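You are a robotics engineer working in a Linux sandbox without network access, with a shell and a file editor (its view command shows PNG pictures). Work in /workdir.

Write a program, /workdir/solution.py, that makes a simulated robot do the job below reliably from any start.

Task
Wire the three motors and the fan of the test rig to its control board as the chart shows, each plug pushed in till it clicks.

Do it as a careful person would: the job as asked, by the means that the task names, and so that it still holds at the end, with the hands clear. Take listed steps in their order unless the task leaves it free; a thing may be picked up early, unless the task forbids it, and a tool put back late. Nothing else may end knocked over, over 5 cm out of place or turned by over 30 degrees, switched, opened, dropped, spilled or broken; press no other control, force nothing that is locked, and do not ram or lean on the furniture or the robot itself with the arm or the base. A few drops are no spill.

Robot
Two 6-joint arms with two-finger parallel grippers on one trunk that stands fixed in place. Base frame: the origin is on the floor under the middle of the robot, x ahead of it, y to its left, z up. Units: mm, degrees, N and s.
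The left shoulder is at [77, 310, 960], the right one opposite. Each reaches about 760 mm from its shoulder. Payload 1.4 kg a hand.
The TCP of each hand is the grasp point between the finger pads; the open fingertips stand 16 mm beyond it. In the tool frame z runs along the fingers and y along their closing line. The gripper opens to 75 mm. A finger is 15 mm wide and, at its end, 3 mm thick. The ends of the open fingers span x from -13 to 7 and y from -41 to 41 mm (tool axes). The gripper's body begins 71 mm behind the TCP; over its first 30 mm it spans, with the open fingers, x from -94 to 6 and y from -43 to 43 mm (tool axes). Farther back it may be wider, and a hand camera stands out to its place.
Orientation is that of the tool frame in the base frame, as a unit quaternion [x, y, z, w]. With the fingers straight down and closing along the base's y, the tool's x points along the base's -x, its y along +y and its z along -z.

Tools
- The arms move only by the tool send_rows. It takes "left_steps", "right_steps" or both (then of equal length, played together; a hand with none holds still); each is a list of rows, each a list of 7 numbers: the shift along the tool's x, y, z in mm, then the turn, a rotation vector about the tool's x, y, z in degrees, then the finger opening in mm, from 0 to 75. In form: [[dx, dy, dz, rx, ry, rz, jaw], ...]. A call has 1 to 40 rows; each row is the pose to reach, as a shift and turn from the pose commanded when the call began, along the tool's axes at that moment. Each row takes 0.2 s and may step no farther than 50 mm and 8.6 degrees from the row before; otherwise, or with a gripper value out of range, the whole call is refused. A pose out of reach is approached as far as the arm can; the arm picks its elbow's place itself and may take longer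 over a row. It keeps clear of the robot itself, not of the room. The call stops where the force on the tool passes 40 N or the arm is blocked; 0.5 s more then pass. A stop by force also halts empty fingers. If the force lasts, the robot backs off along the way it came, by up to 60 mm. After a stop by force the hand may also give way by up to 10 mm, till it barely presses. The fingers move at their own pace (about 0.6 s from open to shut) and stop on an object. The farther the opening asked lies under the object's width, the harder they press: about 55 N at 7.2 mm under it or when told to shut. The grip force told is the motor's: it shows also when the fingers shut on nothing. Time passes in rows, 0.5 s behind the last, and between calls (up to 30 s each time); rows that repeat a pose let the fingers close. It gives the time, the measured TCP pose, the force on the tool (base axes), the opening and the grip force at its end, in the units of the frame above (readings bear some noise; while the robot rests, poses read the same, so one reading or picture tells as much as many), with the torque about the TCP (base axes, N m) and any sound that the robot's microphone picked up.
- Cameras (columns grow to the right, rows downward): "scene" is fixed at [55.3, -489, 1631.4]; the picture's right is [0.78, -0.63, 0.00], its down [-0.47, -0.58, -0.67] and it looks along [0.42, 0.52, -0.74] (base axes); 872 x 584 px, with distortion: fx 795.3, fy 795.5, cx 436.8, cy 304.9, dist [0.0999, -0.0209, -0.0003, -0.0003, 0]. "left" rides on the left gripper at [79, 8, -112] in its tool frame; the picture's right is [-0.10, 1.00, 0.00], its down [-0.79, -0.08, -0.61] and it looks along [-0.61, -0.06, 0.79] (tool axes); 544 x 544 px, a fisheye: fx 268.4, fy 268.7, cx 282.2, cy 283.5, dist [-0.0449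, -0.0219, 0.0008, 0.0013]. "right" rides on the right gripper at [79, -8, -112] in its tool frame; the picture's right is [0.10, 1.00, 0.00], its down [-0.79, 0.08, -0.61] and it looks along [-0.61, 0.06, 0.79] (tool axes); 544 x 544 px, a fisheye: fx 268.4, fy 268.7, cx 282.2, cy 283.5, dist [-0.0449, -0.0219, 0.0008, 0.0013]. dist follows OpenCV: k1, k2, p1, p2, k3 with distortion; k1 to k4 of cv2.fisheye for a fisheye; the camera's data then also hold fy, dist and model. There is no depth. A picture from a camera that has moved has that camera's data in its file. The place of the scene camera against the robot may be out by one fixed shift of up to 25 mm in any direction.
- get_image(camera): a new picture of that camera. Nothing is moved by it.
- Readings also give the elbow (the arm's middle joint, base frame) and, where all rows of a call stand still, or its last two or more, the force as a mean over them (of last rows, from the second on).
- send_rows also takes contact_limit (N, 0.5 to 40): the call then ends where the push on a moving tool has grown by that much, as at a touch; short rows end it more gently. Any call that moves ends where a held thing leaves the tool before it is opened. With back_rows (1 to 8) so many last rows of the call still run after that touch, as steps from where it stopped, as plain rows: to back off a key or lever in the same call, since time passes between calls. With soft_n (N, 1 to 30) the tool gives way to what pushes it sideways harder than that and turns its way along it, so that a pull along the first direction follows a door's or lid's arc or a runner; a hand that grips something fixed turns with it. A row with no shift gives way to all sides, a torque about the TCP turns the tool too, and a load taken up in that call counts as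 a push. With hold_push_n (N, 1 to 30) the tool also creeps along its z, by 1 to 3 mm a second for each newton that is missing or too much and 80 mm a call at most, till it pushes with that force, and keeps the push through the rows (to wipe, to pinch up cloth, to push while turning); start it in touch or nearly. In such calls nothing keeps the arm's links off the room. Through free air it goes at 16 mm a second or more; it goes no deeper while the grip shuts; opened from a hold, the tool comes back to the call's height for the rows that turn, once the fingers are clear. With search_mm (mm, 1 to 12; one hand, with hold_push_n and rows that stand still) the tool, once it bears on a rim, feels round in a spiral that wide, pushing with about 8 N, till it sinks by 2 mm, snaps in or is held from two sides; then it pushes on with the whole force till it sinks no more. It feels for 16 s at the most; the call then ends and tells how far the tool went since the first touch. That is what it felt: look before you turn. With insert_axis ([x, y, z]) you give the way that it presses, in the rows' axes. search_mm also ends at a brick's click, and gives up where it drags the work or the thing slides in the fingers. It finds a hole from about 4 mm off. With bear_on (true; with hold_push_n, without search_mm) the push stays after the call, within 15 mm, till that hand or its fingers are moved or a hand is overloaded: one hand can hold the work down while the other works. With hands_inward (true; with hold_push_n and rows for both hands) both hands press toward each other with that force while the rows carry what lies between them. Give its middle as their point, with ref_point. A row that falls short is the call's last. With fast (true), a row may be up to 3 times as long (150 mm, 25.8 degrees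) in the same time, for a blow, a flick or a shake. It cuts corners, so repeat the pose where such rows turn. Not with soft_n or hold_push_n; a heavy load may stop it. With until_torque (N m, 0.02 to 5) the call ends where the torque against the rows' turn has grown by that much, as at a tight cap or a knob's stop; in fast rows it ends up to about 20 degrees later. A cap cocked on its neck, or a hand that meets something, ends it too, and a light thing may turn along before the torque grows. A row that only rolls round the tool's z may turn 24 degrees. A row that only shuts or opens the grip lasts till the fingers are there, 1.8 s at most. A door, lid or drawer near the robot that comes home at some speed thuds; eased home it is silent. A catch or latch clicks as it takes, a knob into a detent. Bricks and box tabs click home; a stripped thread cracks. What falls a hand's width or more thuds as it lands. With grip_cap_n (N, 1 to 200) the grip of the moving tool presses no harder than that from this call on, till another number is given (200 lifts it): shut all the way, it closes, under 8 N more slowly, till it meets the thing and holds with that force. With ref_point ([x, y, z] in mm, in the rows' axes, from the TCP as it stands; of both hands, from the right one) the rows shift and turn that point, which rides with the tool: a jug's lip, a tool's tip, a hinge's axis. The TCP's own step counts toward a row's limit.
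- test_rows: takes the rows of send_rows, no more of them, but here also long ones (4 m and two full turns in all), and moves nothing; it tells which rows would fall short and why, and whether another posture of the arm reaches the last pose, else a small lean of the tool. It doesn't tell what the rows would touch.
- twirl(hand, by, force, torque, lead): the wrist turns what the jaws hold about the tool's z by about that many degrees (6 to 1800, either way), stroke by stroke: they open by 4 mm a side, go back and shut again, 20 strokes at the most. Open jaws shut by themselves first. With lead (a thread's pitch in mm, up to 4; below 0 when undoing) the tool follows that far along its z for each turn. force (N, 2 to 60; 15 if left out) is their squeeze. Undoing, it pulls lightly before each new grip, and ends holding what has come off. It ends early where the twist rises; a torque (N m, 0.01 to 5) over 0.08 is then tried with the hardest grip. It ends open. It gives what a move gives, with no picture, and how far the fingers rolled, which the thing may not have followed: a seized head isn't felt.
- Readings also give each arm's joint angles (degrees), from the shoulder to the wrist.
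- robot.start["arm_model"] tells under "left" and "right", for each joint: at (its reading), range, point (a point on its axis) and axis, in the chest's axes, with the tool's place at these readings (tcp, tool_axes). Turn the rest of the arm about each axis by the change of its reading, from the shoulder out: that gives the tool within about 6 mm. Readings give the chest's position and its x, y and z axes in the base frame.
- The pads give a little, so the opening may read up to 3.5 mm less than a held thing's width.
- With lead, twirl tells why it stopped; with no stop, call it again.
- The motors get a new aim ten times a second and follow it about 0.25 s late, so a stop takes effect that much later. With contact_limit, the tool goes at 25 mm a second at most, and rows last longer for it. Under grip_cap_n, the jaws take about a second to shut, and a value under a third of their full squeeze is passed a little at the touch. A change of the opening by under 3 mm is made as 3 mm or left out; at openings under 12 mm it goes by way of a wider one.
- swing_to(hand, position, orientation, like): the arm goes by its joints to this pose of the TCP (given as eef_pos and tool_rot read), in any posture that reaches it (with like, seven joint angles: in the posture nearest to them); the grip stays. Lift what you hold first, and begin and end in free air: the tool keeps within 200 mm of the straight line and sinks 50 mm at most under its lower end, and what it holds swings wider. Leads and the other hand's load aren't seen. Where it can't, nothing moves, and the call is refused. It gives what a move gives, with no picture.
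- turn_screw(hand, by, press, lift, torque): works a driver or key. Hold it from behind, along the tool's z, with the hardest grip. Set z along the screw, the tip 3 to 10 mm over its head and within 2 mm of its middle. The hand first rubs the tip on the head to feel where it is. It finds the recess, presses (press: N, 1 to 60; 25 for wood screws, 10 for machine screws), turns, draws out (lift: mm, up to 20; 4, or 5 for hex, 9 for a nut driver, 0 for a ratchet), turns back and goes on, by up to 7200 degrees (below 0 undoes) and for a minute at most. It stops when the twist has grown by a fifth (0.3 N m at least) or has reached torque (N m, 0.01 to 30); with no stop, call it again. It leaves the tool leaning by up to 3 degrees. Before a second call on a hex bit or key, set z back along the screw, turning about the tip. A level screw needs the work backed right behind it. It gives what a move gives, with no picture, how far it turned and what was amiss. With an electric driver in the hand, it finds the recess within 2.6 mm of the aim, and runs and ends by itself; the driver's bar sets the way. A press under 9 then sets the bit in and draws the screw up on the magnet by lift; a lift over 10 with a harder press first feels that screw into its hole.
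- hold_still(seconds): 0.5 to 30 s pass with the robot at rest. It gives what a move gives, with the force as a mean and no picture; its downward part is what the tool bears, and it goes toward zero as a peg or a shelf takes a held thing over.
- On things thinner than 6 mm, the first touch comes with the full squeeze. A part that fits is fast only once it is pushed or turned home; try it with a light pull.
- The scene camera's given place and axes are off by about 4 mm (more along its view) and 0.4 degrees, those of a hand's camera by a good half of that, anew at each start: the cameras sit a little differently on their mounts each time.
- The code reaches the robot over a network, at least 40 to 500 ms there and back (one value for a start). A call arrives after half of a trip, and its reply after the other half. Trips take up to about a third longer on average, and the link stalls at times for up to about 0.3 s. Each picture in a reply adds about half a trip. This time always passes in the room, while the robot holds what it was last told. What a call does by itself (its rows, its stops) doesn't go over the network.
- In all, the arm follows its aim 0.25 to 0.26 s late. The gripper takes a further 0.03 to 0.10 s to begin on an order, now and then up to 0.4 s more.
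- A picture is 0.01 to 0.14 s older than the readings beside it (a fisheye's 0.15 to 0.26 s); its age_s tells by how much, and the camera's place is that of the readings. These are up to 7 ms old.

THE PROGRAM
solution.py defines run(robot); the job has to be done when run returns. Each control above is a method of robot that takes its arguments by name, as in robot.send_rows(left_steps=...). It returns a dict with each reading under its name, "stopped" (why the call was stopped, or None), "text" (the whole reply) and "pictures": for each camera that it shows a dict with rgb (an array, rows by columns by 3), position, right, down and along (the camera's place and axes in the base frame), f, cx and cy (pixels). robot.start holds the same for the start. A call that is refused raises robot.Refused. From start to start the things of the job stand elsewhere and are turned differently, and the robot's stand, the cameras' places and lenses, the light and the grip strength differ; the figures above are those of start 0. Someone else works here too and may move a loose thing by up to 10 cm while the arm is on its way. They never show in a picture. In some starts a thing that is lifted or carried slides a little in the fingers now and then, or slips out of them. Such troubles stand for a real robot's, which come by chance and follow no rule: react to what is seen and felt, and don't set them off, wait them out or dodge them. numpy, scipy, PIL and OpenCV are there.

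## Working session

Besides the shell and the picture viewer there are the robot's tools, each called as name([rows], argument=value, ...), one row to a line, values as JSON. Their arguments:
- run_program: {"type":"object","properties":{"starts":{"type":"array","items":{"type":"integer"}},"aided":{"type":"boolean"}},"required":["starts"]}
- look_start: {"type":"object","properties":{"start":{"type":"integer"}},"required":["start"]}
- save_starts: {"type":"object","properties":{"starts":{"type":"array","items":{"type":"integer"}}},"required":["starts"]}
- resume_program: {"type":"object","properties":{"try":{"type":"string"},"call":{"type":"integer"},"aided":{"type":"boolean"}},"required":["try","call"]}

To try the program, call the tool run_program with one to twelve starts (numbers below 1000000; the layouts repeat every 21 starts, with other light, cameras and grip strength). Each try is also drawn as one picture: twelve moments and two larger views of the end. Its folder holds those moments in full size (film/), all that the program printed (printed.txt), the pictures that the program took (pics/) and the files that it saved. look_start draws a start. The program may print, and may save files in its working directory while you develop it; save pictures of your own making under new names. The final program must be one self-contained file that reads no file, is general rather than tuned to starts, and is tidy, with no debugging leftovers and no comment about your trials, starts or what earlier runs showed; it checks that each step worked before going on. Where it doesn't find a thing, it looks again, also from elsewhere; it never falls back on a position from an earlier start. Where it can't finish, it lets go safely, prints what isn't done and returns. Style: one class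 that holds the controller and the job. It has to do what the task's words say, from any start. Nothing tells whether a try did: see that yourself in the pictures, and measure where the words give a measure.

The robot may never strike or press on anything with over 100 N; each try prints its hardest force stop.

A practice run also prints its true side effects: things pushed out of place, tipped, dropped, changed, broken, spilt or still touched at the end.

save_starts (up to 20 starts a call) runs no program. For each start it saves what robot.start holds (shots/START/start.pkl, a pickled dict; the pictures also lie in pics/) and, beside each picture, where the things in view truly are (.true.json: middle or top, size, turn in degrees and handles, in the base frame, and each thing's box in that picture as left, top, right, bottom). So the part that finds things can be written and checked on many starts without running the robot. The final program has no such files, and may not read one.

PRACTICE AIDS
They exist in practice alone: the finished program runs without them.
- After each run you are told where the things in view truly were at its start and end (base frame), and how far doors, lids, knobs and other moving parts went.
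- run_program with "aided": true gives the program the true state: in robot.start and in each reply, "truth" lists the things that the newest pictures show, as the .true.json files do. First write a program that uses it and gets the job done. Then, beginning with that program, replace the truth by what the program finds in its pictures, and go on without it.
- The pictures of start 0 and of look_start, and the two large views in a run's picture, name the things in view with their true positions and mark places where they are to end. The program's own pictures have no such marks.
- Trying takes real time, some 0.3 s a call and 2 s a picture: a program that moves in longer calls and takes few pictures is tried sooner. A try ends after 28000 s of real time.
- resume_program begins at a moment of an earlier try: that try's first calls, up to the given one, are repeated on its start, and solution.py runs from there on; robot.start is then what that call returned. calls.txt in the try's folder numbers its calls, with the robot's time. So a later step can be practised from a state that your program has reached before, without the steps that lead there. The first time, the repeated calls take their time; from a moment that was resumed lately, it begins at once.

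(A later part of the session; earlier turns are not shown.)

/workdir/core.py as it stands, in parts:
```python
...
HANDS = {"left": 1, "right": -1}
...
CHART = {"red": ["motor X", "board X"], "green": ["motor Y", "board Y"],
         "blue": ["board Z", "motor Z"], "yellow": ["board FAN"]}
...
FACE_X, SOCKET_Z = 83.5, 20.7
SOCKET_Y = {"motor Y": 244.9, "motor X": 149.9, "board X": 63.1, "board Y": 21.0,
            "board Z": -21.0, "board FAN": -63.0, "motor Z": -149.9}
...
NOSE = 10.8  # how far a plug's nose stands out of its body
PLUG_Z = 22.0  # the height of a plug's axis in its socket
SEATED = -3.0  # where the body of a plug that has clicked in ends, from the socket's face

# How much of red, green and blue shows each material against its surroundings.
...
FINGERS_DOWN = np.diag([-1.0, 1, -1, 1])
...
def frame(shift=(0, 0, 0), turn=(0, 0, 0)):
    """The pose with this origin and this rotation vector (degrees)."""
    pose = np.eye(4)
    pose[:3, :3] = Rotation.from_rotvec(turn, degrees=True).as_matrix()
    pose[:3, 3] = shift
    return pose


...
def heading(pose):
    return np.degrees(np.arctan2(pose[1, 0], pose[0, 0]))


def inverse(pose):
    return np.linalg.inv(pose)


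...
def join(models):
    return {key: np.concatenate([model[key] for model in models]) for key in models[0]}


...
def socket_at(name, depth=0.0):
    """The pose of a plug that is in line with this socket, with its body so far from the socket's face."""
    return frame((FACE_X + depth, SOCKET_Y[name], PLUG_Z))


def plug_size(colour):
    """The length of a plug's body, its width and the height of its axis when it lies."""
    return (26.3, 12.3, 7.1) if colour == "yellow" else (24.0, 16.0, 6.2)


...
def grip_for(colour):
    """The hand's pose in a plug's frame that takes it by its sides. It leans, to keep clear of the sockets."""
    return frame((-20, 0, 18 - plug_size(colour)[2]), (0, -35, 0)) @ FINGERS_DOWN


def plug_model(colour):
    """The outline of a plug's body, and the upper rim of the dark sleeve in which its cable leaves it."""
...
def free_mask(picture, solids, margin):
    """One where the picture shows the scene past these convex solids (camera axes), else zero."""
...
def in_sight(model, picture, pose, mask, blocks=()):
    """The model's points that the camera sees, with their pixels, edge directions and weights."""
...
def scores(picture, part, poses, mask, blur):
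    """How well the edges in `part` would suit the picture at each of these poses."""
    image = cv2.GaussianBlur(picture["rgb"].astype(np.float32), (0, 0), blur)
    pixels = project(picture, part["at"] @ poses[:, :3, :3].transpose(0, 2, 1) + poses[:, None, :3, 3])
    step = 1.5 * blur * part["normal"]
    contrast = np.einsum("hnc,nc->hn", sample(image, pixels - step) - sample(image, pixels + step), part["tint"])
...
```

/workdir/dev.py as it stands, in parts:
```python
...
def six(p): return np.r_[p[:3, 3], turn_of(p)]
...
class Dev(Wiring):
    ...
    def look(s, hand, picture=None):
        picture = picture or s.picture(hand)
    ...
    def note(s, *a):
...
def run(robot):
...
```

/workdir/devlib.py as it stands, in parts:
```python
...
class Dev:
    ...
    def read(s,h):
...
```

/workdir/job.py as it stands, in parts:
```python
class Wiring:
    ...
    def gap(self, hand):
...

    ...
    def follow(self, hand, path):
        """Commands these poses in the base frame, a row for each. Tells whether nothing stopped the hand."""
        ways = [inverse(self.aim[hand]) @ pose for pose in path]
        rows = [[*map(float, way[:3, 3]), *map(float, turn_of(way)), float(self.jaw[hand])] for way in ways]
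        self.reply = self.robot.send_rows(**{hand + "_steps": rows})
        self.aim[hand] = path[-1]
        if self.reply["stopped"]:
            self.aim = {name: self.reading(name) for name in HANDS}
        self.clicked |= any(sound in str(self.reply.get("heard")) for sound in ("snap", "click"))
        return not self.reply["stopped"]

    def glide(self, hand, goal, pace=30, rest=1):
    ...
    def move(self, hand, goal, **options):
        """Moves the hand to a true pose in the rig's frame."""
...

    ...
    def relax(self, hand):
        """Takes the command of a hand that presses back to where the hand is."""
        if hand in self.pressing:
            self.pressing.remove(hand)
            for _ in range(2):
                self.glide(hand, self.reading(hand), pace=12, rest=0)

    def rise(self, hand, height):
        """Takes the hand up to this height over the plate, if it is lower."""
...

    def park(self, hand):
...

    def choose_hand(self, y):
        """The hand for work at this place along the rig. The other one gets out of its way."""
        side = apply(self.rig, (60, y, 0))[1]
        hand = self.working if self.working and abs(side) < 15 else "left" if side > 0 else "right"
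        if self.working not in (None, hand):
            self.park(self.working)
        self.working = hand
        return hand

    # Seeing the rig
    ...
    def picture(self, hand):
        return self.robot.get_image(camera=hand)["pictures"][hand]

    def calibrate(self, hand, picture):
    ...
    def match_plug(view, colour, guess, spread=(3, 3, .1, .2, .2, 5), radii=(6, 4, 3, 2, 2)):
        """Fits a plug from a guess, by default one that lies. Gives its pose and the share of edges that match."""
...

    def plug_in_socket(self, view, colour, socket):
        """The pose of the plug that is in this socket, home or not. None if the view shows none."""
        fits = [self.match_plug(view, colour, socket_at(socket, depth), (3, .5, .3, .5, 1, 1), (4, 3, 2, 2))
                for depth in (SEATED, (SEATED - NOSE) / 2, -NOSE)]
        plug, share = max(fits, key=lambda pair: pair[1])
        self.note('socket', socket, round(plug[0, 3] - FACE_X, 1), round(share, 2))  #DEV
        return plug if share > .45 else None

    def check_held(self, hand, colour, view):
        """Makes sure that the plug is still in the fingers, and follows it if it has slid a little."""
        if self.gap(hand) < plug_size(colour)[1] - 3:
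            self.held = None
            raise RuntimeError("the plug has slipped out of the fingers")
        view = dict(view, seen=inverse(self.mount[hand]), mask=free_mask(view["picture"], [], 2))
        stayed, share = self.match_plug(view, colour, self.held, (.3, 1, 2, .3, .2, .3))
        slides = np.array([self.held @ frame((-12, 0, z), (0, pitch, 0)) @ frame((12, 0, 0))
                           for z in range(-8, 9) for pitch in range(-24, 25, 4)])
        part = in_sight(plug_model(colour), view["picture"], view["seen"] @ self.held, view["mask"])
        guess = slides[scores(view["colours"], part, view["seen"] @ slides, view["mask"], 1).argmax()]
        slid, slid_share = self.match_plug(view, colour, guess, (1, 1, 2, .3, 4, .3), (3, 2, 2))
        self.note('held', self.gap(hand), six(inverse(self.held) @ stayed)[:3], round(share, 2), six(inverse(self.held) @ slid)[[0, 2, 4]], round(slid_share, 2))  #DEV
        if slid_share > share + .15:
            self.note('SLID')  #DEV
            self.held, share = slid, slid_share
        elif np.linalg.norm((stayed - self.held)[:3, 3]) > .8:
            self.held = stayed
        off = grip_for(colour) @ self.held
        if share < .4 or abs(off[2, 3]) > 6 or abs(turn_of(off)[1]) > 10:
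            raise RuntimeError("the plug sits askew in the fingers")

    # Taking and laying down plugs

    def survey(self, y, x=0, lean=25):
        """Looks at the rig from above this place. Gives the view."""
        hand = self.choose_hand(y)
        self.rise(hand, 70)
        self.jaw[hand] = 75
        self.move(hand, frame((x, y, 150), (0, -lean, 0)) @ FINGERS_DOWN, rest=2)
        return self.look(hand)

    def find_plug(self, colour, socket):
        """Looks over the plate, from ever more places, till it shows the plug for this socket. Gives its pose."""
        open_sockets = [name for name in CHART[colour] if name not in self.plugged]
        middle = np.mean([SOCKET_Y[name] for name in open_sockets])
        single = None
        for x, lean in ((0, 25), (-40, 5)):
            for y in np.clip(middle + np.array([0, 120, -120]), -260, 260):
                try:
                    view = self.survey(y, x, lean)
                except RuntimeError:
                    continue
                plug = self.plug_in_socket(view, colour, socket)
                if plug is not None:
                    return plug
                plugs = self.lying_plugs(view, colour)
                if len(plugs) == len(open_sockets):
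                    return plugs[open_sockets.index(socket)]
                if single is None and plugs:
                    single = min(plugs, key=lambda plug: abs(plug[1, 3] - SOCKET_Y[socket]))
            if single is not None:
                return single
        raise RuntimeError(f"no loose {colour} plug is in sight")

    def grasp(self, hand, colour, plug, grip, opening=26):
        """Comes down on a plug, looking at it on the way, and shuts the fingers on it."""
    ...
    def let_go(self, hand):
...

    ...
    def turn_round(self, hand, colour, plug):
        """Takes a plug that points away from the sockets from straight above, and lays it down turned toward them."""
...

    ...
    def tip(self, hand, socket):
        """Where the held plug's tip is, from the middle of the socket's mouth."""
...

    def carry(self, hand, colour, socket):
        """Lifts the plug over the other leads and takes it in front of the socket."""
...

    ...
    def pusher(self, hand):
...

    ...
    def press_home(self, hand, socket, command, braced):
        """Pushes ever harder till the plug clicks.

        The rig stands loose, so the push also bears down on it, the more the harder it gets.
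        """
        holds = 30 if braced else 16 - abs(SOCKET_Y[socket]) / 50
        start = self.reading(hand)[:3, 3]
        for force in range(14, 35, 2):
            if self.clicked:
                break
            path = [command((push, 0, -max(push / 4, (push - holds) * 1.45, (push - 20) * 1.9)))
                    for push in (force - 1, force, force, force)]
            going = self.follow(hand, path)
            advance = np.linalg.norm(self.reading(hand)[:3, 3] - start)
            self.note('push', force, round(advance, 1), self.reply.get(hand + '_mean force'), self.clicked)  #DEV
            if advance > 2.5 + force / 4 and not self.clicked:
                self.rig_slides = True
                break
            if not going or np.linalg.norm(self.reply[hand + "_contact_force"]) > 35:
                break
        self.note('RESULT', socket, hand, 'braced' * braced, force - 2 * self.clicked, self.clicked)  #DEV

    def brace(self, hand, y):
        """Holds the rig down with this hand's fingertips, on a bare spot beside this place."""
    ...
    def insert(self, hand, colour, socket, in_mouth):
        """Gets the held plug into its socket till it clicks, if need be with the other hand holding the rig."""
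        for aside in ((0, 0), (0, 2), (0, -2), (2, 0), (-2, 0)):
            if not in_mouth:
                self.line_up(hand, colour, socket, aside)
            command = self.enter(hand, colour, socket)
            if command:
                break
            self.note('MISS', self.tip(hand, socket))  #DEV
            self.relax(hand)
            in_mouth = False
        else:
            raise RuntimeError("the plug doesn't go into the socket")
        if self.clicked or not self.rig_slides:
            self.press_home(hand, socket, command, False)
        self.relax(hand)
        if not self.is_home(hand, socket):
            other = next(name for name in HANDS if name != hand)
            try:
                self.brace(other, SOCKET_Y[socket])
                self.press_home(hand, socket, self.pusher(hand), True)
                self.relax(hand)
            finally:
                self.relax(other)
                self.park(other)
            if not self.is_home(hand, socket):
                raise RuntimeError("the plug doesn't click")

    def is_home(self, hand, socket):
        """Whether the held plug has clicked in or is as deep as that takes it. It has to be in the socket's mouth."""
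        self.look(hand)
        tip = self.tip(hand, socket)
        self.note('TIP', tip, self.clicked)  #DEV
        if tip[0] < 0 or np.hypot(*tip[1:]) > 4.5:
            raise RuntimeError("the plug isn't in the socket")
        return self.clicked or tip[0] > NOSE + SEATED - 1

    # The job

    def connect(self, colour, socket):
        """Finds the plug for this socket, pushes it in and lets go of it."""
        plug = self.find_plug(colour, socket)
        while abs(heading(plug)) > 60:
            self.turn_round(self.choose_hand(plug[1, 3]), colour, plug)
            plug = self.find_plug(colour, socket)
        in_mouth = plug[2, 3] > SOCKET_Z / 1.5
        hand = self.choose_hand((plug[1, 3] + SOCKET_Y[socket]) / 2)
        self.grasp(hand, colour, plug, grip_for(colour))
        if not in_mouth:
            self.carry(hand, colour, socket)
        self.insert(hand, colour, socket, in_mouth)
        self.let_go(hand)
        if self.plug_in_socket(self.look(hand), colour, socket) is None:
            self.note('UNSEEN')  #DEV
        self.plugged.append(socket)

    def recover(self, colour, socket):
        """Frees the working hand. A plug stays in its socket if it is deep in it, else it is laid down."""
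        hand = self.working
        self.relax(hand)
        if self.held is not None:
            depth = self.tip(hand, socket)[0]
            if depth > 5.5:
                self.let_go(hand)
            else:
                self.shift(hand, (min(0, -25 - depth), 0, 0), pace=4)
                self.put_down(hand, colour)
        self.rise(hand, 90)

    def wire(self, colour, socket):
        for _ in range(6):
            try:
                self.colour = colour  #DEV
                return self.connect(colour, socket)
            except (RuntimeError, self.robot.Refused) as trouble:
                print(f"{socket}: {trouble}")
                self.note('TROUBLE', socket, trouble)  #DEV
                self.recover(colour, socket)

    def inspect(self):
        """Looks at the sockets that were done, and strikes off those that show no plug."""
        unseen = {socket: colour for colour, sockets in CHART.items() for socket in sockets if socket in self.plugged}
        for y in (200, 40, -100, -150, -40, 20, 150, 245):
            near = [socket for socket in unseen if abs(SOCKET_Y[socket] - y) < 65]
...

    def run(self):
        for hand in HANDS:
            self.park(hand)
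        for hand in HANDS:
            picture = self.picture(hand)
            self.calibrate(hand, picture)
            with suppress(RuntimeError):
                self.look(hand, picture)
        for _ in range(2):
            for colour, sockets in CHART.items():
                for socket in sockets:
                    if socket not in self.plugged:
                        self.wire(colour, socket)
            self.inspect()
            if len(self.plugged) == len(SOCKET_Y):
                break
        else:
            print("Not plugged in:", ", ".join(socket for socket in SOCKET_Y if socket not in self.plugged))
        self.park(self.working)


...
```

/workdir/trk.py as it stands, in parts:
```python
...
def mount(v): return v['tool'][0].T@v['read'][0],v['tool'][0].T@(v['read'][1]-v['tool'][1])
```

View /workdir/view/a.png

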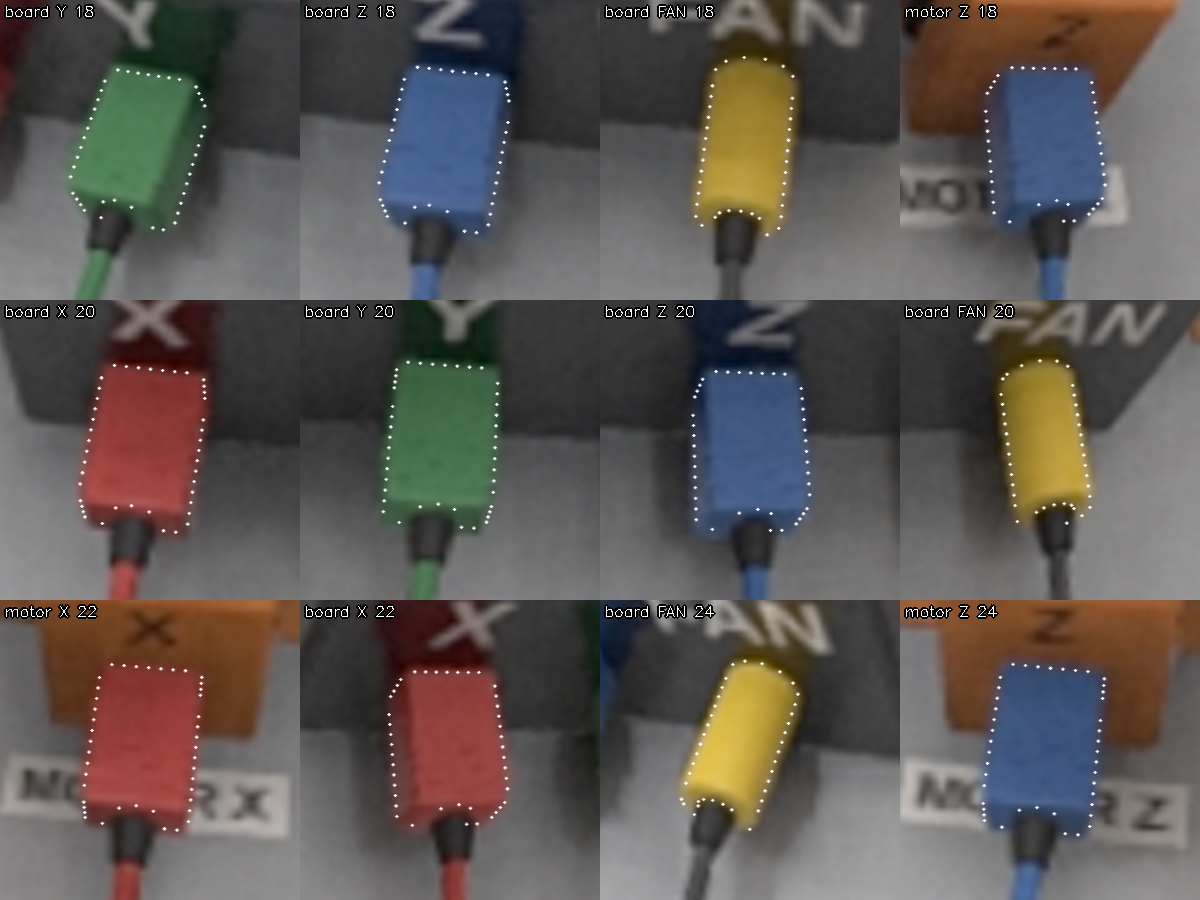

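```bash
cd /workdir && python - <<'EOF'
c = open('core.py').read()
c = c.replace("SEATED = -3.0  # where the body of a plug that has clicked in ends, from the socket's face\n",
              "GAP_HOME = 4.6  # a plug that has clicked in shows less gap than this between its body and the socket's face\n")
c = c.replace("SOCKET_Y[name], PLUG_Z))", """SOCKET_Y[name], 22.6 if name == "board FAN" else 22.0))""")
c = c.replace("PLUG_Z = 22.0  # the height of a plug's axis in its socket\n", "")
open('core.py', 'w').write(c)
j = open('job.py').read()
def sub(old, new):
    global j
    assert j.count(old) == 1, (j.count(old), old)
    j = j.replace(old, new)
def cut(a, b, new):
    global j
    i = j.index(a); k = j.index(b, i)
    j = j[:i] + new + j[k:]
sub('''        self.clicked |= any(sound in str(self.reply.get("heard")) for sound in ("snap", "click"))
        return not self.reply["stopped"]
''', '''        self.listen(self.reply)
        return not self.reply["stopped"]

    def listen(self, reply):
        self.clicked |= any(sound in str(reply.get("heard")) for sound in ("snap", "click"))
''')
sub('''        return self.robot.get_image(camera=hand)["pictures"][hand]
''', '''        reply = self.robot.get_image(camera=hand)
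        self.listen(reply)
        return reply["pictures"][hand]
''')
cut("    def plug_in_socket(", "    # Taking and laying", '''    def plug_in_socket(self, view, colour, socket):
        """The pose of the plug that is in this socket, home or not. None if the view shows none."""
        view = dict(view, colours=view["picture"])  # only brightness tells a plug from its mirror image in the board
        fits = [self.match_plug(view, colour, socket_at(socket, depth), (4, .7, .3, .5, 1, 1.5), (5, 3, 2, 2))
                for depth in (-2, -6, -10)]
        plug, share = max(fits, key=lambda pair: pair[1])
        self.note('socket', socket, round(plug[0, 3] - FACE_X, 1), round(share, 2))  #DEV
        return plug if share > .45 else None

    def check_held(self, hand, colour, view):
        """Makes sure that the plug is still in the fingers, and that it hasn't slid."""
        if self.gap(hand) < plug_size(colour)[1] - 3:
            self.held = None
            raise RuntimeError("the plug has slipped out of the fingers")
        view = dict(view, seen=inverse(self.mount[hand]), mask=free_mask(view["picture"], [], 2))
        slides = np.array([self.held @ frame((0, 0, z)) for z in np.arange(-10, 10.1, .5)])
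        part = in_sight(plug_model(colour), view["picture"], view["seen"] @ self.held, view["mask"])
        guess = slides[scores(view["colours"], part, view["seen"] @ slides, view["mask"], 1).argmax()]
        plug, share = self.match_plug(view, colour, guess, (.3, 1, 2, .3, .2, .3), (3, 2, 2))
        self.note('held', self.gap(hand), six(inverse(self.held) @ plug)[:3], round(share, 2))  #DEV
        if share < .35 or abs((inverse(self.held) @ plug)[2, 3]) > 1.2:
            raise RuntimeError("the plug has slid in the fingers")

''')
cut("    def survey(", "    def find_plug(", '''    def survey(self, x, y, height, lean):
        """Looks at the rig from above this place. Gives the view."""
        hand = self.choose_hand(y)
        self.rise(hand, 70)
        self.jaw[hand] = 75
        self.move(hand, frame((x, y, height), (0, -lean, 0)) @ FINGERS_DOWN, rest=2)
        return self.look(hand)

''')
sub("view = self.survey(y, x, lean)", "view = self.survey(x, y, 150, lean)")
sub("for force in range(14, 35, 2):", "for force in range(14, 35 if braced else 27, 2):")
cut("        if self.clicked or not self.rig_slides:", "    # The job", '''        if not self.rig_slides:
            self.press_home(hand, socket, command, False)
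        self.relax(hand)
        self.look(hand)
        self.note('TIP', self.tip(hand, socket), self.clicked)  #DEV
        if not self.clicked and self.tip(hand, socket)[0] > 0:
            other = next(name for name in HANDS if name != hand)
            try:
                self.brace(other, SOCKET_Y[socket])
                self.press_home(hand, socket, self.pusher(hand), True)
            finally:
                self.relax(hand)
                self.relax(other)
                self.park(other)
            self.look(hand)
            self.note('TIP', self.tip(hand, socket), self.clicked)  #DEV
        if not self.clicked:
            raise RuntimeError("the plug doesn't click")

''')
cut("    def connect(", "    def recover(", '''    def is_home(self, colour, socket):
        """Whether a look from above, if need be a second one from aside, shows this plug fully in its socket."""
        for x, aside in ((50, 0), (20, -30 * np.sign(SOCKET_Y[socket]))):
            with suppress(RuntimeError):
                plug = self.plug_in_socket(self.survey(x, SOCKET_Y[socket] + aside, 110, 8), colour, socket)
                if plug is not None and plug[0, 3] > FACE_X - GAP_HOME:
                    return True
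        return False

    def connect(self, colour, socket):
        """Finds the plug for this socket, pushes it in and lets go of it."""
        plug = self.find_plug(colour, socket)
        in_mouth = plug[2, 3] > SOCKET_Z - 5
        if in_mouth and self.is_home(colour, socket):
            return
        if abs(heading(plug)) > 60:
            self.turn_round(self.choose_hand(plug[1, 3]), colour, plug)
            raise RuntimeError("the plug had to be turned first")
        hand = self.choose_hand((plug[1, 3] + SOCKET_Y[socket]) / 2)
        self.grasp(hand, colour, plug, grip_for(colour))
        if not in_mouth:
            self.carry(hand, colour, socket)
        self.insert(hand, colour, socket, in_mouth)
        self.let_go(hand)
        if not self.is_home(colour, socket):
            raise RuntimeError("the plug isn't fully in")

''')
sub("            if depth > 5.5:\n", "            if depth > 5.5 or depth > 0 and self.clicked:\n")
cut("    def wire(", "    def run(self)", '''    def wire(self, colour, socket):
        """Goes on with one plug till it is in its socket, or has failed too often."""
        for _ in range(8):
            try:
                self.colour = colour  #DEV
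                self.connect(colour, socket)
                self.plugged.append(socket)
                return
            except (RuntimeError, self.robot.Refused) as trouble:
                print(f"{socket}: {trouble}")
                self.note('trouble', socket, trouble)  #DEV
                self.recover(colour, socket)

''')
cut("        for _ in range(2):\n            for colour, sockets", "        self.park(self.working)\n\n\ndef run", '''        colours = {socket: colour for colour, sockets in CHART.items() for socket in sockets}
        for _ in range(2):
            for socket, colour in colours.items():
                if socket not in self.plugged:
                    self.wire(colour, socket)
            self.plugged = [name for name in reversed(SOCKET_Y) if self.is_home(colours[name], name)]
            if len(self.plugged) == len(colours):
                break
        else:
            print("Not plugged in:", ", ".join(socket for socket in colours if socket not in self.plugged))
''')
open('job.py', 'w').write(j)
EOF
grep -n "SEATED" core.py job.py; cat core.py job.py dev.py > solution.py && python -c "import solution"
```

```text
(no output)
```

run_program(starts=[4,5,6,7])

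```text
start 4: the program ran to its end; ended at 432 s after 341 calls; force stops 0; side effects: none; picture: runs/021_start4/film.png
truly, at the start (base frame, mm): green lead middle [328.0, 237.0, 757.0]; green plug middle [423.0, 291.0, 760.0], turned -88.0 degrees; green plug middle [426.0, 191.0, 760.0], turned -88.0 degrees; red lead middle [333.0, 82.0, 757.0]; red plug middle [428.0, 136.0, 760.0], turned -88.0 degrees; red plug middle [431.0, 36.0, 760.0], turned -88.0 degrees; blue lead middle [338.0, -72.0, 757.0]; blue plug middle [433.0, -19.0, 760.0], turned -88.0 degrees; blue plug middle [436.0, -119.0, 760.0], turned -88.0 degrees; fan lead middle [383.0, -256.0, 756.0]; yellow plug middle [439.0, -194.0, 761.0], turned -88.0 degrees; test rig middle [419.0, 5.0, 782.0], turned -88.0 degrees; wiring chart middle [701.0, -17.0, 873.0], turned -91.0 degrees
truly, at the end (base frame, mm): green lead middle [401.0, 138.0, 768.0]; green plug middle [481.0, 249.0, 776.0], turned -87.0 degrees; green plug middle [483.0, 26.0, 776.0], turned -93.0 degrees; red lead middle [386.0, 110.0, 763.0]; red plug middle [482.0, 155.0, 776.0], turned -90.0 degrees; red plug middle [483.0, 68.0, 776.0], turned -89.0 degrees; blue lead middle [391.0, -81.0, 764.0]; blue plug middle [484.0, -17.0, 776.0], turned -89.0 degrees; blue plug middle [486.0, -145.0, 776.0], turned -90.0 degrees; fan lead middle [400.0, -168.0, 760.0]; yellow plug middle [485.0, -58.0, 776.0], turned -90.0 degrees; test rig middle [411.0, 4.0, 782.0], turned -89.0 degrees
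37 RESULT motor X left  24 True
40 TIP [ 8.7  0.4 -0.6] True
73 RESULT board X left  14 True
76 TIP [ 7.8  0.2 -0.3] True
112 RESULT motor Y left  24 True
115 TIP [7.5 0.1 0.2] True
147 RESULT board Y left  16 True
150 TIP [ 7.2  0.3 -0.3] True
187 RESULT board Z right  18 True
190 TIP [ 9.1 -0.1 -0.7] True
227 RESULT motor Z right  26 False
230 TIP [ 2.7 -0.4 -0.9] False
motor Z: row 1 steps farther than a row can; nothing moved
279 RESULT motor Z right  22 True
282 TIP [ 7.  -0.2 -0.3] True
315 RESULT board FAN right  18 True
318 TIP [8.5 0.1 0. ] True

start 5: the program ran to its end; ended at 333 s after 308 calls; force stops 0; side effects: none; picture: runs/021_start5/film.png
truly, at the start (base frame, mm): green lead middle [317.0, 142.0, 757.0]; green plug middle [413.0, 192.0, 760.0], turned -90.0 degrees; green plug middle [414.0, 92.0, 760.0], turned -90.0 degrees; red lead middle [317.0, -13.0, 757.0]; red plug middle [414.0, 37.0, 760.0], turned -90.0 degrees; red plug middle [414.0, -63.0, 760.0], turned -90.0 degrees; blue lead middle [318.0, -168.0, 757.0]; blue plug middle [415.0, -118.0, 760.0], turned -90.0 degrees; blue plug middle [415.0, -218.0, 760.0], turned -90.0 degrees; fan lead middle [357.0, -352.0, 756.0]; yellow plug middle [415.0, -293.0, 761.0], turned -90.0 degrees; test rig middle [402.0, -93.0, 782.0], turned -90.0 degrees; wiring chart middle [700.0, -99.0, 873.0], turned -89.0 degrees
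truly, at the end (base frame, mm): green lead middle [393.0, 40.0, 769.0]; green plug middle [474.0, 152.0, 776.0], turned -88.0 degrees; green plug middle [474.0, -71.0, 776.0], turned -92.0 degrees; red lead middle [378.0, 14.0, 764.0]; red plug middle [474.0, 58.0, 776.0], turned -90.0 degrees; red plug middle [474.0, -29.0, 776.0], turned -90.0 degrees; blue lead middle [381.0, -178.0, 764.0]; blue plug middle [475.0, -114.0, 776.0], turned -89.0 degrees; blue plug middle [475.0, -242.0, 776.0], turned -90.0 degrees; fan lead middle [388.0, -264.0, 760.0]; yellow plug middle [475.0, -156.0, 776.0], turned -90.0 degrees; test rig middle [402.0, -93.0, 782.0], turned -90.0 degrees
35 RESULT motor X left  22 True
38 TIP [ 8.5  0.3 -0.4] True
board X: the plug has slid in the fingers
94 RESULT board X right  18 True
97 TIP [ 7.4 -0.3 -0.2] True
133 RESULT motor Y left  20 True
136 TIP [8.3 0.2 0.3] True
172 RESULT board Y left  14 True
175 TIP [ 7.7  0.2 -0.1] True
211 RESULT board Z right  20 True
214 TIP [ 8.6 -0.2 -1.1] True
248 RESULT motor Z right  20 True
251 TIP [ 7.  -0.4  0. ] True
283 RESULT board FAN right  16 True
286 TIP [ 8.1 -0.1 -0.7] True

start 6: the program ran to its end; ended at 442 s after 311 calls; force stops 0; side effects: none; picture: runs/021_start6/film.png
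truly, at the start (base frame, mm): green lead middle [351.0, 145.0, 757.0]; green plug middle [448.0, 195.0, 760.0], turned -90.0 degrees; green plug middle [448.0, 95.0, 760.0], turned -90.0 degrees; red lead middle [351.0, -10.0, 757.0]; red plug middle [448.0, 40.0, 760.0], turned -90.0 degrees; red plug middle [447.0, -60.0, 760.0], turned -90.0 degrees; blue lead middle [351.0, -165.0, 757.0]; blue plug middle [447.0, -115.0, 760.0], turned -90.0 degrees; blue plug middle [447.0, -215.0, 760.0], turned -90.0 degrees; fan lead middle [389.0, -350.0, 756.0]; yellow plug middle [448.0, -290.0, 761.0], turned -90.0 degrees; test rig middle [434.0, -90.0, 782.0], turned -90.0 degrees; wiring chart middle [699.0, -95.0, 873.0], turned -91.0 degrees
truly, at the end (base frame, mm): green lead middle [427.0, 43.0, 769.0]; green plug middle [508.0, 154.0, 776.0], turned -88.0 degrees; green plug middle [507.0, -69.0, 776.0], turned -93.0 degrees; red lead middle [411.0, 17.0, 764.0]; red plug middle [508.0, 60.0, 776.0], turned -91.0 degrees; red plug middle [508.0, -27.0, 776.0], turned -90.0 degrees; blue lead middle [413.0, -175.0, 764.0]; blue plug middle [508.0, -111.0, 776.0], turned -89.0 degrees; blue plug middle [508.0, -240.0, 776.0], turned -90.0 degrees; fan lead middle [421.0, -262.0, 760.0]; yellow plug middle [508.0, -153.0, 776.0], turned -90.0 degrees; test rig middle [435.0, -90.0, 782.0], turned -90.0 degrees
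34 RESULT motor X left  20 True
37 TIP [ 8.6  0.5 -0.3] True
72 RESULT board X right  18 True
75 TIP [ 8.6 -0.2 -0.6] True
110 RESULT motor Y left  18 True
113 TIP [7.8 0.3 0.3] True
149 RESULT board Y right  20 True
152 TIP [ 8.7 -0.2 -0.3] True
185 RESULT board Z right  18 True
188 TIP [ 9.2  0.  -0.6] True
223 RESULT motor Z right  22 True
226 TIP [ 6.5 -0.2  0. ] True
board FAN: the plug has slid in the fingers
286 RESULT board FAN right  22 True
289 TIP [ 9.  -0.1 -0.6] True

start 7: the program ran to its end; ended at 364 s after 309 calls; force stops 0; side effects: none; picture: runs/021_start7/film.png
truly, at the start (base frame, mm): green lead middle [301.0, 195.0, 757.0]; green plug middle [398.0, 245.0, 760.0], turned -90.0 degrees; green plug middle [398.0, 145.0, 760.0], turned -90.0 degrees; red lead middle [301.0, 40.0, 757.0]; red plug middle [398.0, 90.0, 760.0], turned -90.0 degrees; red plug middle [397.0, -10.0, 760.0], turned -90.0 degrees; blue lead middle [301.0, -115.0, 757.0]; blue plug middle [397.0, -65.0, 760.0], turned -90.0 degrees; blue plug middle [397.0, -165.0, 760.0], turned -90.0 degrees; fan lead middle [339.0, -300.0, 756.0]; yellow plug middle [398.0, -240.0, 761.0], turned -90.0 degrees; test rig middle [384.0, -40.0, 782.0], turned -90.0 degrees; wiring chart middle [640.0, -80.0, 873.0], turned -90.0 degrees
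truly, at the end (base frame, mm): green lead middle [375.0, 93.0, 768.0]; green plug middle [457.0, 204.0, 776.0], turned -86.0 degrees; green plug middle [457.0, -18.0, 776.0], turned -94.0 degrees; red lead middle [361.0, 67.0, 764.0]; red plug middle [458.0, 110.0, 776.0], turned -91.0 degrees; red plug middle [457.0, 23.0, 776.0], turned -89.0 degrees; blue lead middle [363.0, -125.0, 764.0]; blue plug middle [458.0, -61.0, 776.0], turned -90.0 degrees; blue plug middle [458.0, -190.0, 776.0], turned -91.0 degrees; fan lead middle [371.0, -212.0, 760.0]; yellow plug middle [458.0, -103.0, 776.0], turned -90.0 degrees; test rig middle [385.0, -40.0, 782.0], turned -90.0 degrees; wiring chart middle [640.0, -80.0, 873.0], turned -90.0 degrees
36 RESULT motor X left  24 True
39 TIP [ 9.1  0.2 -0.2] True
72 RESULT board X left  18 True
75 TIP [ 8.2 -0.1 -0.1] True
108 RESULT motor Y left  18 True
111 TIP [6.8 0.1 0.3] True
144 RESULT board Y left  14 True
147 TIP [ 6.7  0.1 -0.5] True
183 RESULT board Z right  20 True
186 TIP [ 9.5 -0.1 -0.9] True
219 RESULT motor Z right  18 True
222 TIP [ 6.7 -0.3 -0. ] True
board FAN: the plug has slid in the fingers
284 RESULT board FAN right  22 True
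287 TIP [ 8.4 -0.1 -0.9] True
```

```bash
cd /workdir; awk '$1>=205 && $1<=252' runs/021_start4/trace.txt | cut -c1-150; for s in 5 6 7; do echo == $s; grep -B3 -A1 trouble runs/021_start$s/trace.txt | cut -c1-150; done; for s in 4 5 6 7; do echo == $s; grep held runs/021_start$s/trace.txt | awk '{printf "%s ", $0; if (NR%3==0) print ""}' | sed 's/held//g' | cut -c1-200; done
```

```text
206 0.82 shut 15.8 54.4 [0.6 0.  1.1 0.  0.  0. ]
209 0.82 held 15.8 [-0.   0.   0.6] 0.75
211 0.82 held 15.8 [-0.  -0.   0.7] 0.81
211 0.82 near 26 [ 0.7 -0.3  1.9] [ 0.4  0.1 -0.1] [0.1, -0.3, 0.7]
213 0.83 held 15.8 [-0.  -0.   0.6] 0.73
213 0.83 near 16 [0.4 1.1 0.9] [ 0.1 -0.4  0.2] [-0.7, -0.2, 1.4]
215 0.85 held 15.8 [-0.  -0.1  0.9] 0.55
215 0.85 near 8 [0.2 1.5 1.7] [ 0.1 -0.6  0.1] [-0.8, 0.2, -0.1]
217 0.83 near 3 [-1.5  0.9  1.6] [ 0.1 -0.6  0.1] [0.3, -0.9, -0.1]
220 0.83 enter [ 1.4 -0.4 -0.4] [-0.1 -0.6  0.2] [-10.5, -0.6, 3.8]
221 0.83 push 14 1.6 [-13.11, -1.75, 2.41] False
222 0.83 push 16 2.1 [-14.95, -1.46, 3.59] False
223 0.83 push 18 2.2 [-15.63, -1.3, 6.04] False
224 0.83 push 20 2.2 [-18.35, -0.88, 9.29] False
225 0.83 push 22 2.2 [-19.45, -1.16, 10.41] False
226 0.83 push 24 2.6 [-20.45, -0.25, 12.84] False
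227 0.83 push 26 3.1 [-22.98, -0.9, 16.16] False
227 0.83 RESULT motor Z right  26 False
230 0.79 TIP [ 2.7 -0.4 -0.9] False
234 0.95 brace [-50   1   0] [-50.8  -0.8  19.3  -0.5   0.   -0.2]
236 0.95 braced [6.4, -1.0, 24.0]
242 0.95 trouble motor Z row 1 steps farther than a row can; nothing moved
250 0.89 socket motor Z -3.2 0.34
250 0.89 blob blue 452 [  41.3 -131.5   -7.2] 0.89
252 0.88 down 60 0.98 plug [  40.9 -131.7   -7.7] err [ 5.3 -2.8  1.9 -0.  -0.3  0.1]
== 5
54 0.78 down 0 0.97 plug [ 22.3  27.  -12.9] err [ 1.5 -0.8 -0.7 -0.2 -0.4  0.4]
56 0.79 shut 16.2 53.3 [-2.2  0.  -0.   0.   0.   0. ]
59 0.86 held 16.1 [-0.  -0.2  1.5] 0.62
59 0.86 trouble board X the plug has slid in the fingers
67 0.94 socket board X -2.0 0.0
== 6
247 0.78 held 12.3 [-0.   0.1  1.2] 0.63
247 0.78 near 26 [-1.4 -0.3 -1.2] [-0.   0.5 -0. ] [-0.5, -0.5, 0.5]
249 0.82 held 12.3 [-0.   0.1  1.3] 0.6
249 0.82 trouble board FAN the plug has slid in the fingers
257 0.94 socket board FAN -2.0 0.0
== 7
245 0.77 held 12.2 [-0.   0.4  0.7] 0.6
245 0.77 near 16 [-2.1  0.9 -0.1] [ 0.2  0.  -0.1] [-0.4, -0.4, -0.5]
247 0.77 held 12.2 [-0.   0.3  1.5] 0.53
247 0.77 trouble board FAN the plug has slid in the fingers
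255 0.89 socket board FAN -2.1 0.0
== 4
19 0.84  15.8 [ 0.   0.2 -0.2] 0.54 21 0.87  15.8 [ 0.  -0.  -0.2] 0.66 23 0.86  15.8 [ 0.  -0.   0.1] 0.63 
25 0.88  15.8 [-0.   0.1 -0. ] 0.7 61 0.85  16.2 [-0.  -0.3 -0. ] 0.51 63 0.82  16.2 [-0.  -0.1  0.7] 0.69 
65 0.81  16.2 [0.  0.1 0.5] 0.68 67 0.84  16.2 [-0.   0.1  0.7] 0.7 95 0.81  15.8 [-0.   0.1 -0. ] 0.72 
97 0.76  15.8 [-0.   0.   0.2] 0.76 99 0.79  15.8 [0.  0.  0.3] 0.83 101 0.84  15.8 [0.  0.  0.2] 0.63 
134 0.87  15.8 [-0.  -0.2 -0.2] 0.63 136 0.84  15.8 [-0.   0.1  0.3] 0.85 138 0.86  15.8 [-0.  -0.1  0.4] 0.76 
140 0.88  15.8 [-0.  -0.   0.1] 0.81 173 0.89  15.8 [-0.   0.3  0.1] 0.66 175 0.83  15.8 [-0.   0.1  0.4] 0.82 
177 0.86  15.8 [-0.   0.5  0.3] 0.79 179 0.92  15.8 [-0.   0.2  0.5] 0.69 209 0.82  15.8 [-0.   0.   0.6] 0.75 
211 0.82  15.8 [-0.  -0.   0.7] 0.81 213 0.83  15.8 [-0.  -0.   0.6] 0.73 215 0.85  15.8 [-0.  -0.1  0.9] 0.55 
263 0.81  15.8 [-0.  -0.   0.7] 0.67 265 0.81  15.8 [-0.  -0.1  0.9] 0.74 267 0.82  15.8 [-0.  -0.2  0.7] 0.58 
269 0.84  15.8 [-0.  -0.1  0.6] 0.54 301 0.87  12.2 [-0.  -0.  -0.3] 0.64 303 0.76  12.2 [-0.   0.2  0.5] 0.52 
305 0.77  12.2 [-0.   0.   0.5] 0.56 307 0.79  12.2 [-0.   0.3  0.5] 0.41 
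== 5
19 0.89  16.0 [0.  0.  0.2] 0.62 21 0.89  16.0 [0.  0.1 0.1] 0.78 23 0.91  16.0 [-0.   0.2  0.1] 0.74 
25 0.92  16.0 [-0.   0.1  0.2] 0.73 59 0.86  16.1 [-0.  -0.2  1.5] 0.62 80 0.86  16.0 [-0.  -0.2  0.4] 0.78 
82 0.80  16.0 [-0.   0.1  0.5] 0.84 84 0.86  16.0 [-0.   0.2  0.5] 0.85 86 0.87  16.0 [-0.   0.3  0.4] 0.82 
118 0.83  16.0 [-0.   0.  -0.4] 0.86 120 0.82  16.0 [-0.   0.1 -0.3] 0.7 122 0.84  16.0 [-0.   0.1 -0.4] 0.72 
124 0.87  16.0 [-0.  -0.  -0.5] 0.78 160 0.90  16.0 [-0.   0.1  0.1] 0.76 162 0.87  16.0 [-0.  -0.1  0.1] 0.9 
164 0.89  16.0 [-0.   0.1  0.1] 0.83 166 0.91  16.0 [-0.   0.1  0.4] 0.8 196 0.86  16.0 [-0.   0.2  0.7] 0.71 
198 0.82  16.0 [-0.   0.2  1.1] 0.86 200 0.85  16.0 [-0.   0.1  1. ] 0.84 202 0.90  16.0 [-0.   0.2  1.1] 0.77 
233 0.75  16.0 [-0.   0.1  0.9] 0.74 235 0.80  16.0 [-0.   0.   0.5] 0.77 237 0.81  16.0 [-0.   0.1  0.5] 0.74 
239 0.81  16.0 [-0.  -0.1  0.4] 0.59 270 0.75  12.9 [-0.  -0.2 -0.3] 0.52 272 0.70  12.9 [-0.   0.   0.9] 0.54 
274 0.71  12.9 [0.  0.2 0.7] 0.53 276 0.78  12.9 [-0.   0.4  1. ] 0.43 
== 6
19 0.89  16.0 [ 0.   0.2 -0.4] 0.63 21 0.91  16.0 [-0.   0.1 -0.2] 0.76 23 0.91  16.0 [-0.   0.  -0.1] 0.76 
25 0.92  16.0 [-0.  -0.   0.1] 0.8 58 0.92  16.0 [-0.1  0.   0.3] 0.68 60 0.90  16.0 [-0.   0.   0.4] 0.88 
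62 0.91  16.0 [-0.   0.   0.4] 0.89 64 0.90  16.0 [-0.   0.1  0.4] 0.88 96 0.86  16.0 [-0.  0.  0.] 0.91 
98 0.83  16.0 [-0.  -0.   0.1] 0.93 100 0.85  16.0 [-0.   0.2 -0. ] 0.84 102 0.88  16.0 [-0.   0.1 -0.2] 0.85 
134 0.95  16.0 [-0.   0.1 -0.5] 0.61 136 0.91  16.0 [-0.   0.1 -0.2] 0.91 138 0.92  16.0 [-0.   0.  -0.1] 0.95 
140 0.95  16.0 [-0.   0.  -0.2] 0.92 171 0.93  16.0 [-0.  -0.1  0. ] 0.61 173 0.86  16.0 [-0.   0.1  0.3] 0.88 
175 0.92  16.0 [-0.1  0.1  0.3] 0.9 177 0.93  16.0 [-0.1  0.1  0.4] 0.82 207 0.84  16.0 [-0.  -0.2  0.7] 0.7 
209 0.85  16.0 [-0.  -0.1  0.6] 0.59 211 0.84  16.0 [-0.  -0.1  0.6] 0.65 213 0.83  16.0 [-0.  -0.2  0.3] 0.55 
245 0.89  12.3 [-0.   0.1 -0. ] 0.57 247 0.78  12.3 [-0.   0.1  1.2] 0.63 249 0.82  12.3 [-0.   0.1  1.3] 0.6 
270 0.89  12.3 [-0.   0.1 -0.3] 0.67 272 0.79  12.3 [-0.   0.2  0.9] 0.52 274 0.82  12.3 [-0.   0.2  0.8] 0.49 
276 0.81  12.3 [-0.   0.6  0.3] 0.51 
== 7
19 0.90  16.0 [-0.  -0.  -0.3] 0.62 21 0.89  16.0 [-0.   0.1 -0.4] 0.62 23 0.91  16.0 [-0.   0.  -0.2] 0.73 
25 0.92  16.0 [-0.   0.1 -0.2] 0.66 58 0.91  16.0 [-0.  -0.2  0.1] 0.63 60 0.87  16.0 [-0.   0.   0.7] 0.79 
62 0.89  16.0 [-0.   0.   0.3] 0.78 64 0.89  16.0 [-0.  -0.1  0.2] 0.77 94 0.86  16.0 [-0.   0.2 -0.1] 0.75 
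96 0.85  16.0 [-0.   0.1 -0.1] 0.85 98 0.86  16.0 [-0.   0.1 -0.3] 0.83 100 0.91  16.0 [-0.  -0.1 -0.4] 0.68 
132 0.93  16.0 [-0.   0.3  0.4] 0.63 134 0.87  16.0 [-0.  -0.1  0.5] 0.76 136 0.92  16.0 [-0.   0.1  0.6] 0.82 
138 0.92  16.0 [-0.   0.1  0.4] 0.81 168 0.87  16.0 [-0.  -0.1 -0.1] 0.39 170 0.82  16.0 [-0.   0.2  0.7] 0.65 
172 0.85  16.0 [-0.  -0.   0.7] 0.66 174 0.87  16.0 [-0.   0.1  0.5] 0.5 205 0.80  16.0 [-0.  -0.   0.8] 0.71 
207 0.81  16.0 [-0.   0.1  0.7] 0.75 209 0.83  16.0 [-0.  -0.2  0.7] 0.59 211 0.82  16.0 [-0.   0.   0.4] 0.49 
241 0.82  12.2 [-0.   0.   0.4] 0.77 243 0.75  12.2 [-0.   0.4  1.1] 0.71 245 0.77  12.2 [-0.   0.4  0.7] 0.6 
247 0.77  12.2 [-0.   0.3  1.5] 0.53 268 0.82  12.2 [-0.   0.3 -0.4] 0.69 270 0.74  12.2 [-0.   0.5 -0. ] 0.6 
272 0.77  12.2 [-0.   0.5  0.4] 0.47 274 0.78  12.2 [-0.   0.5 -0.1] 0.63 
```

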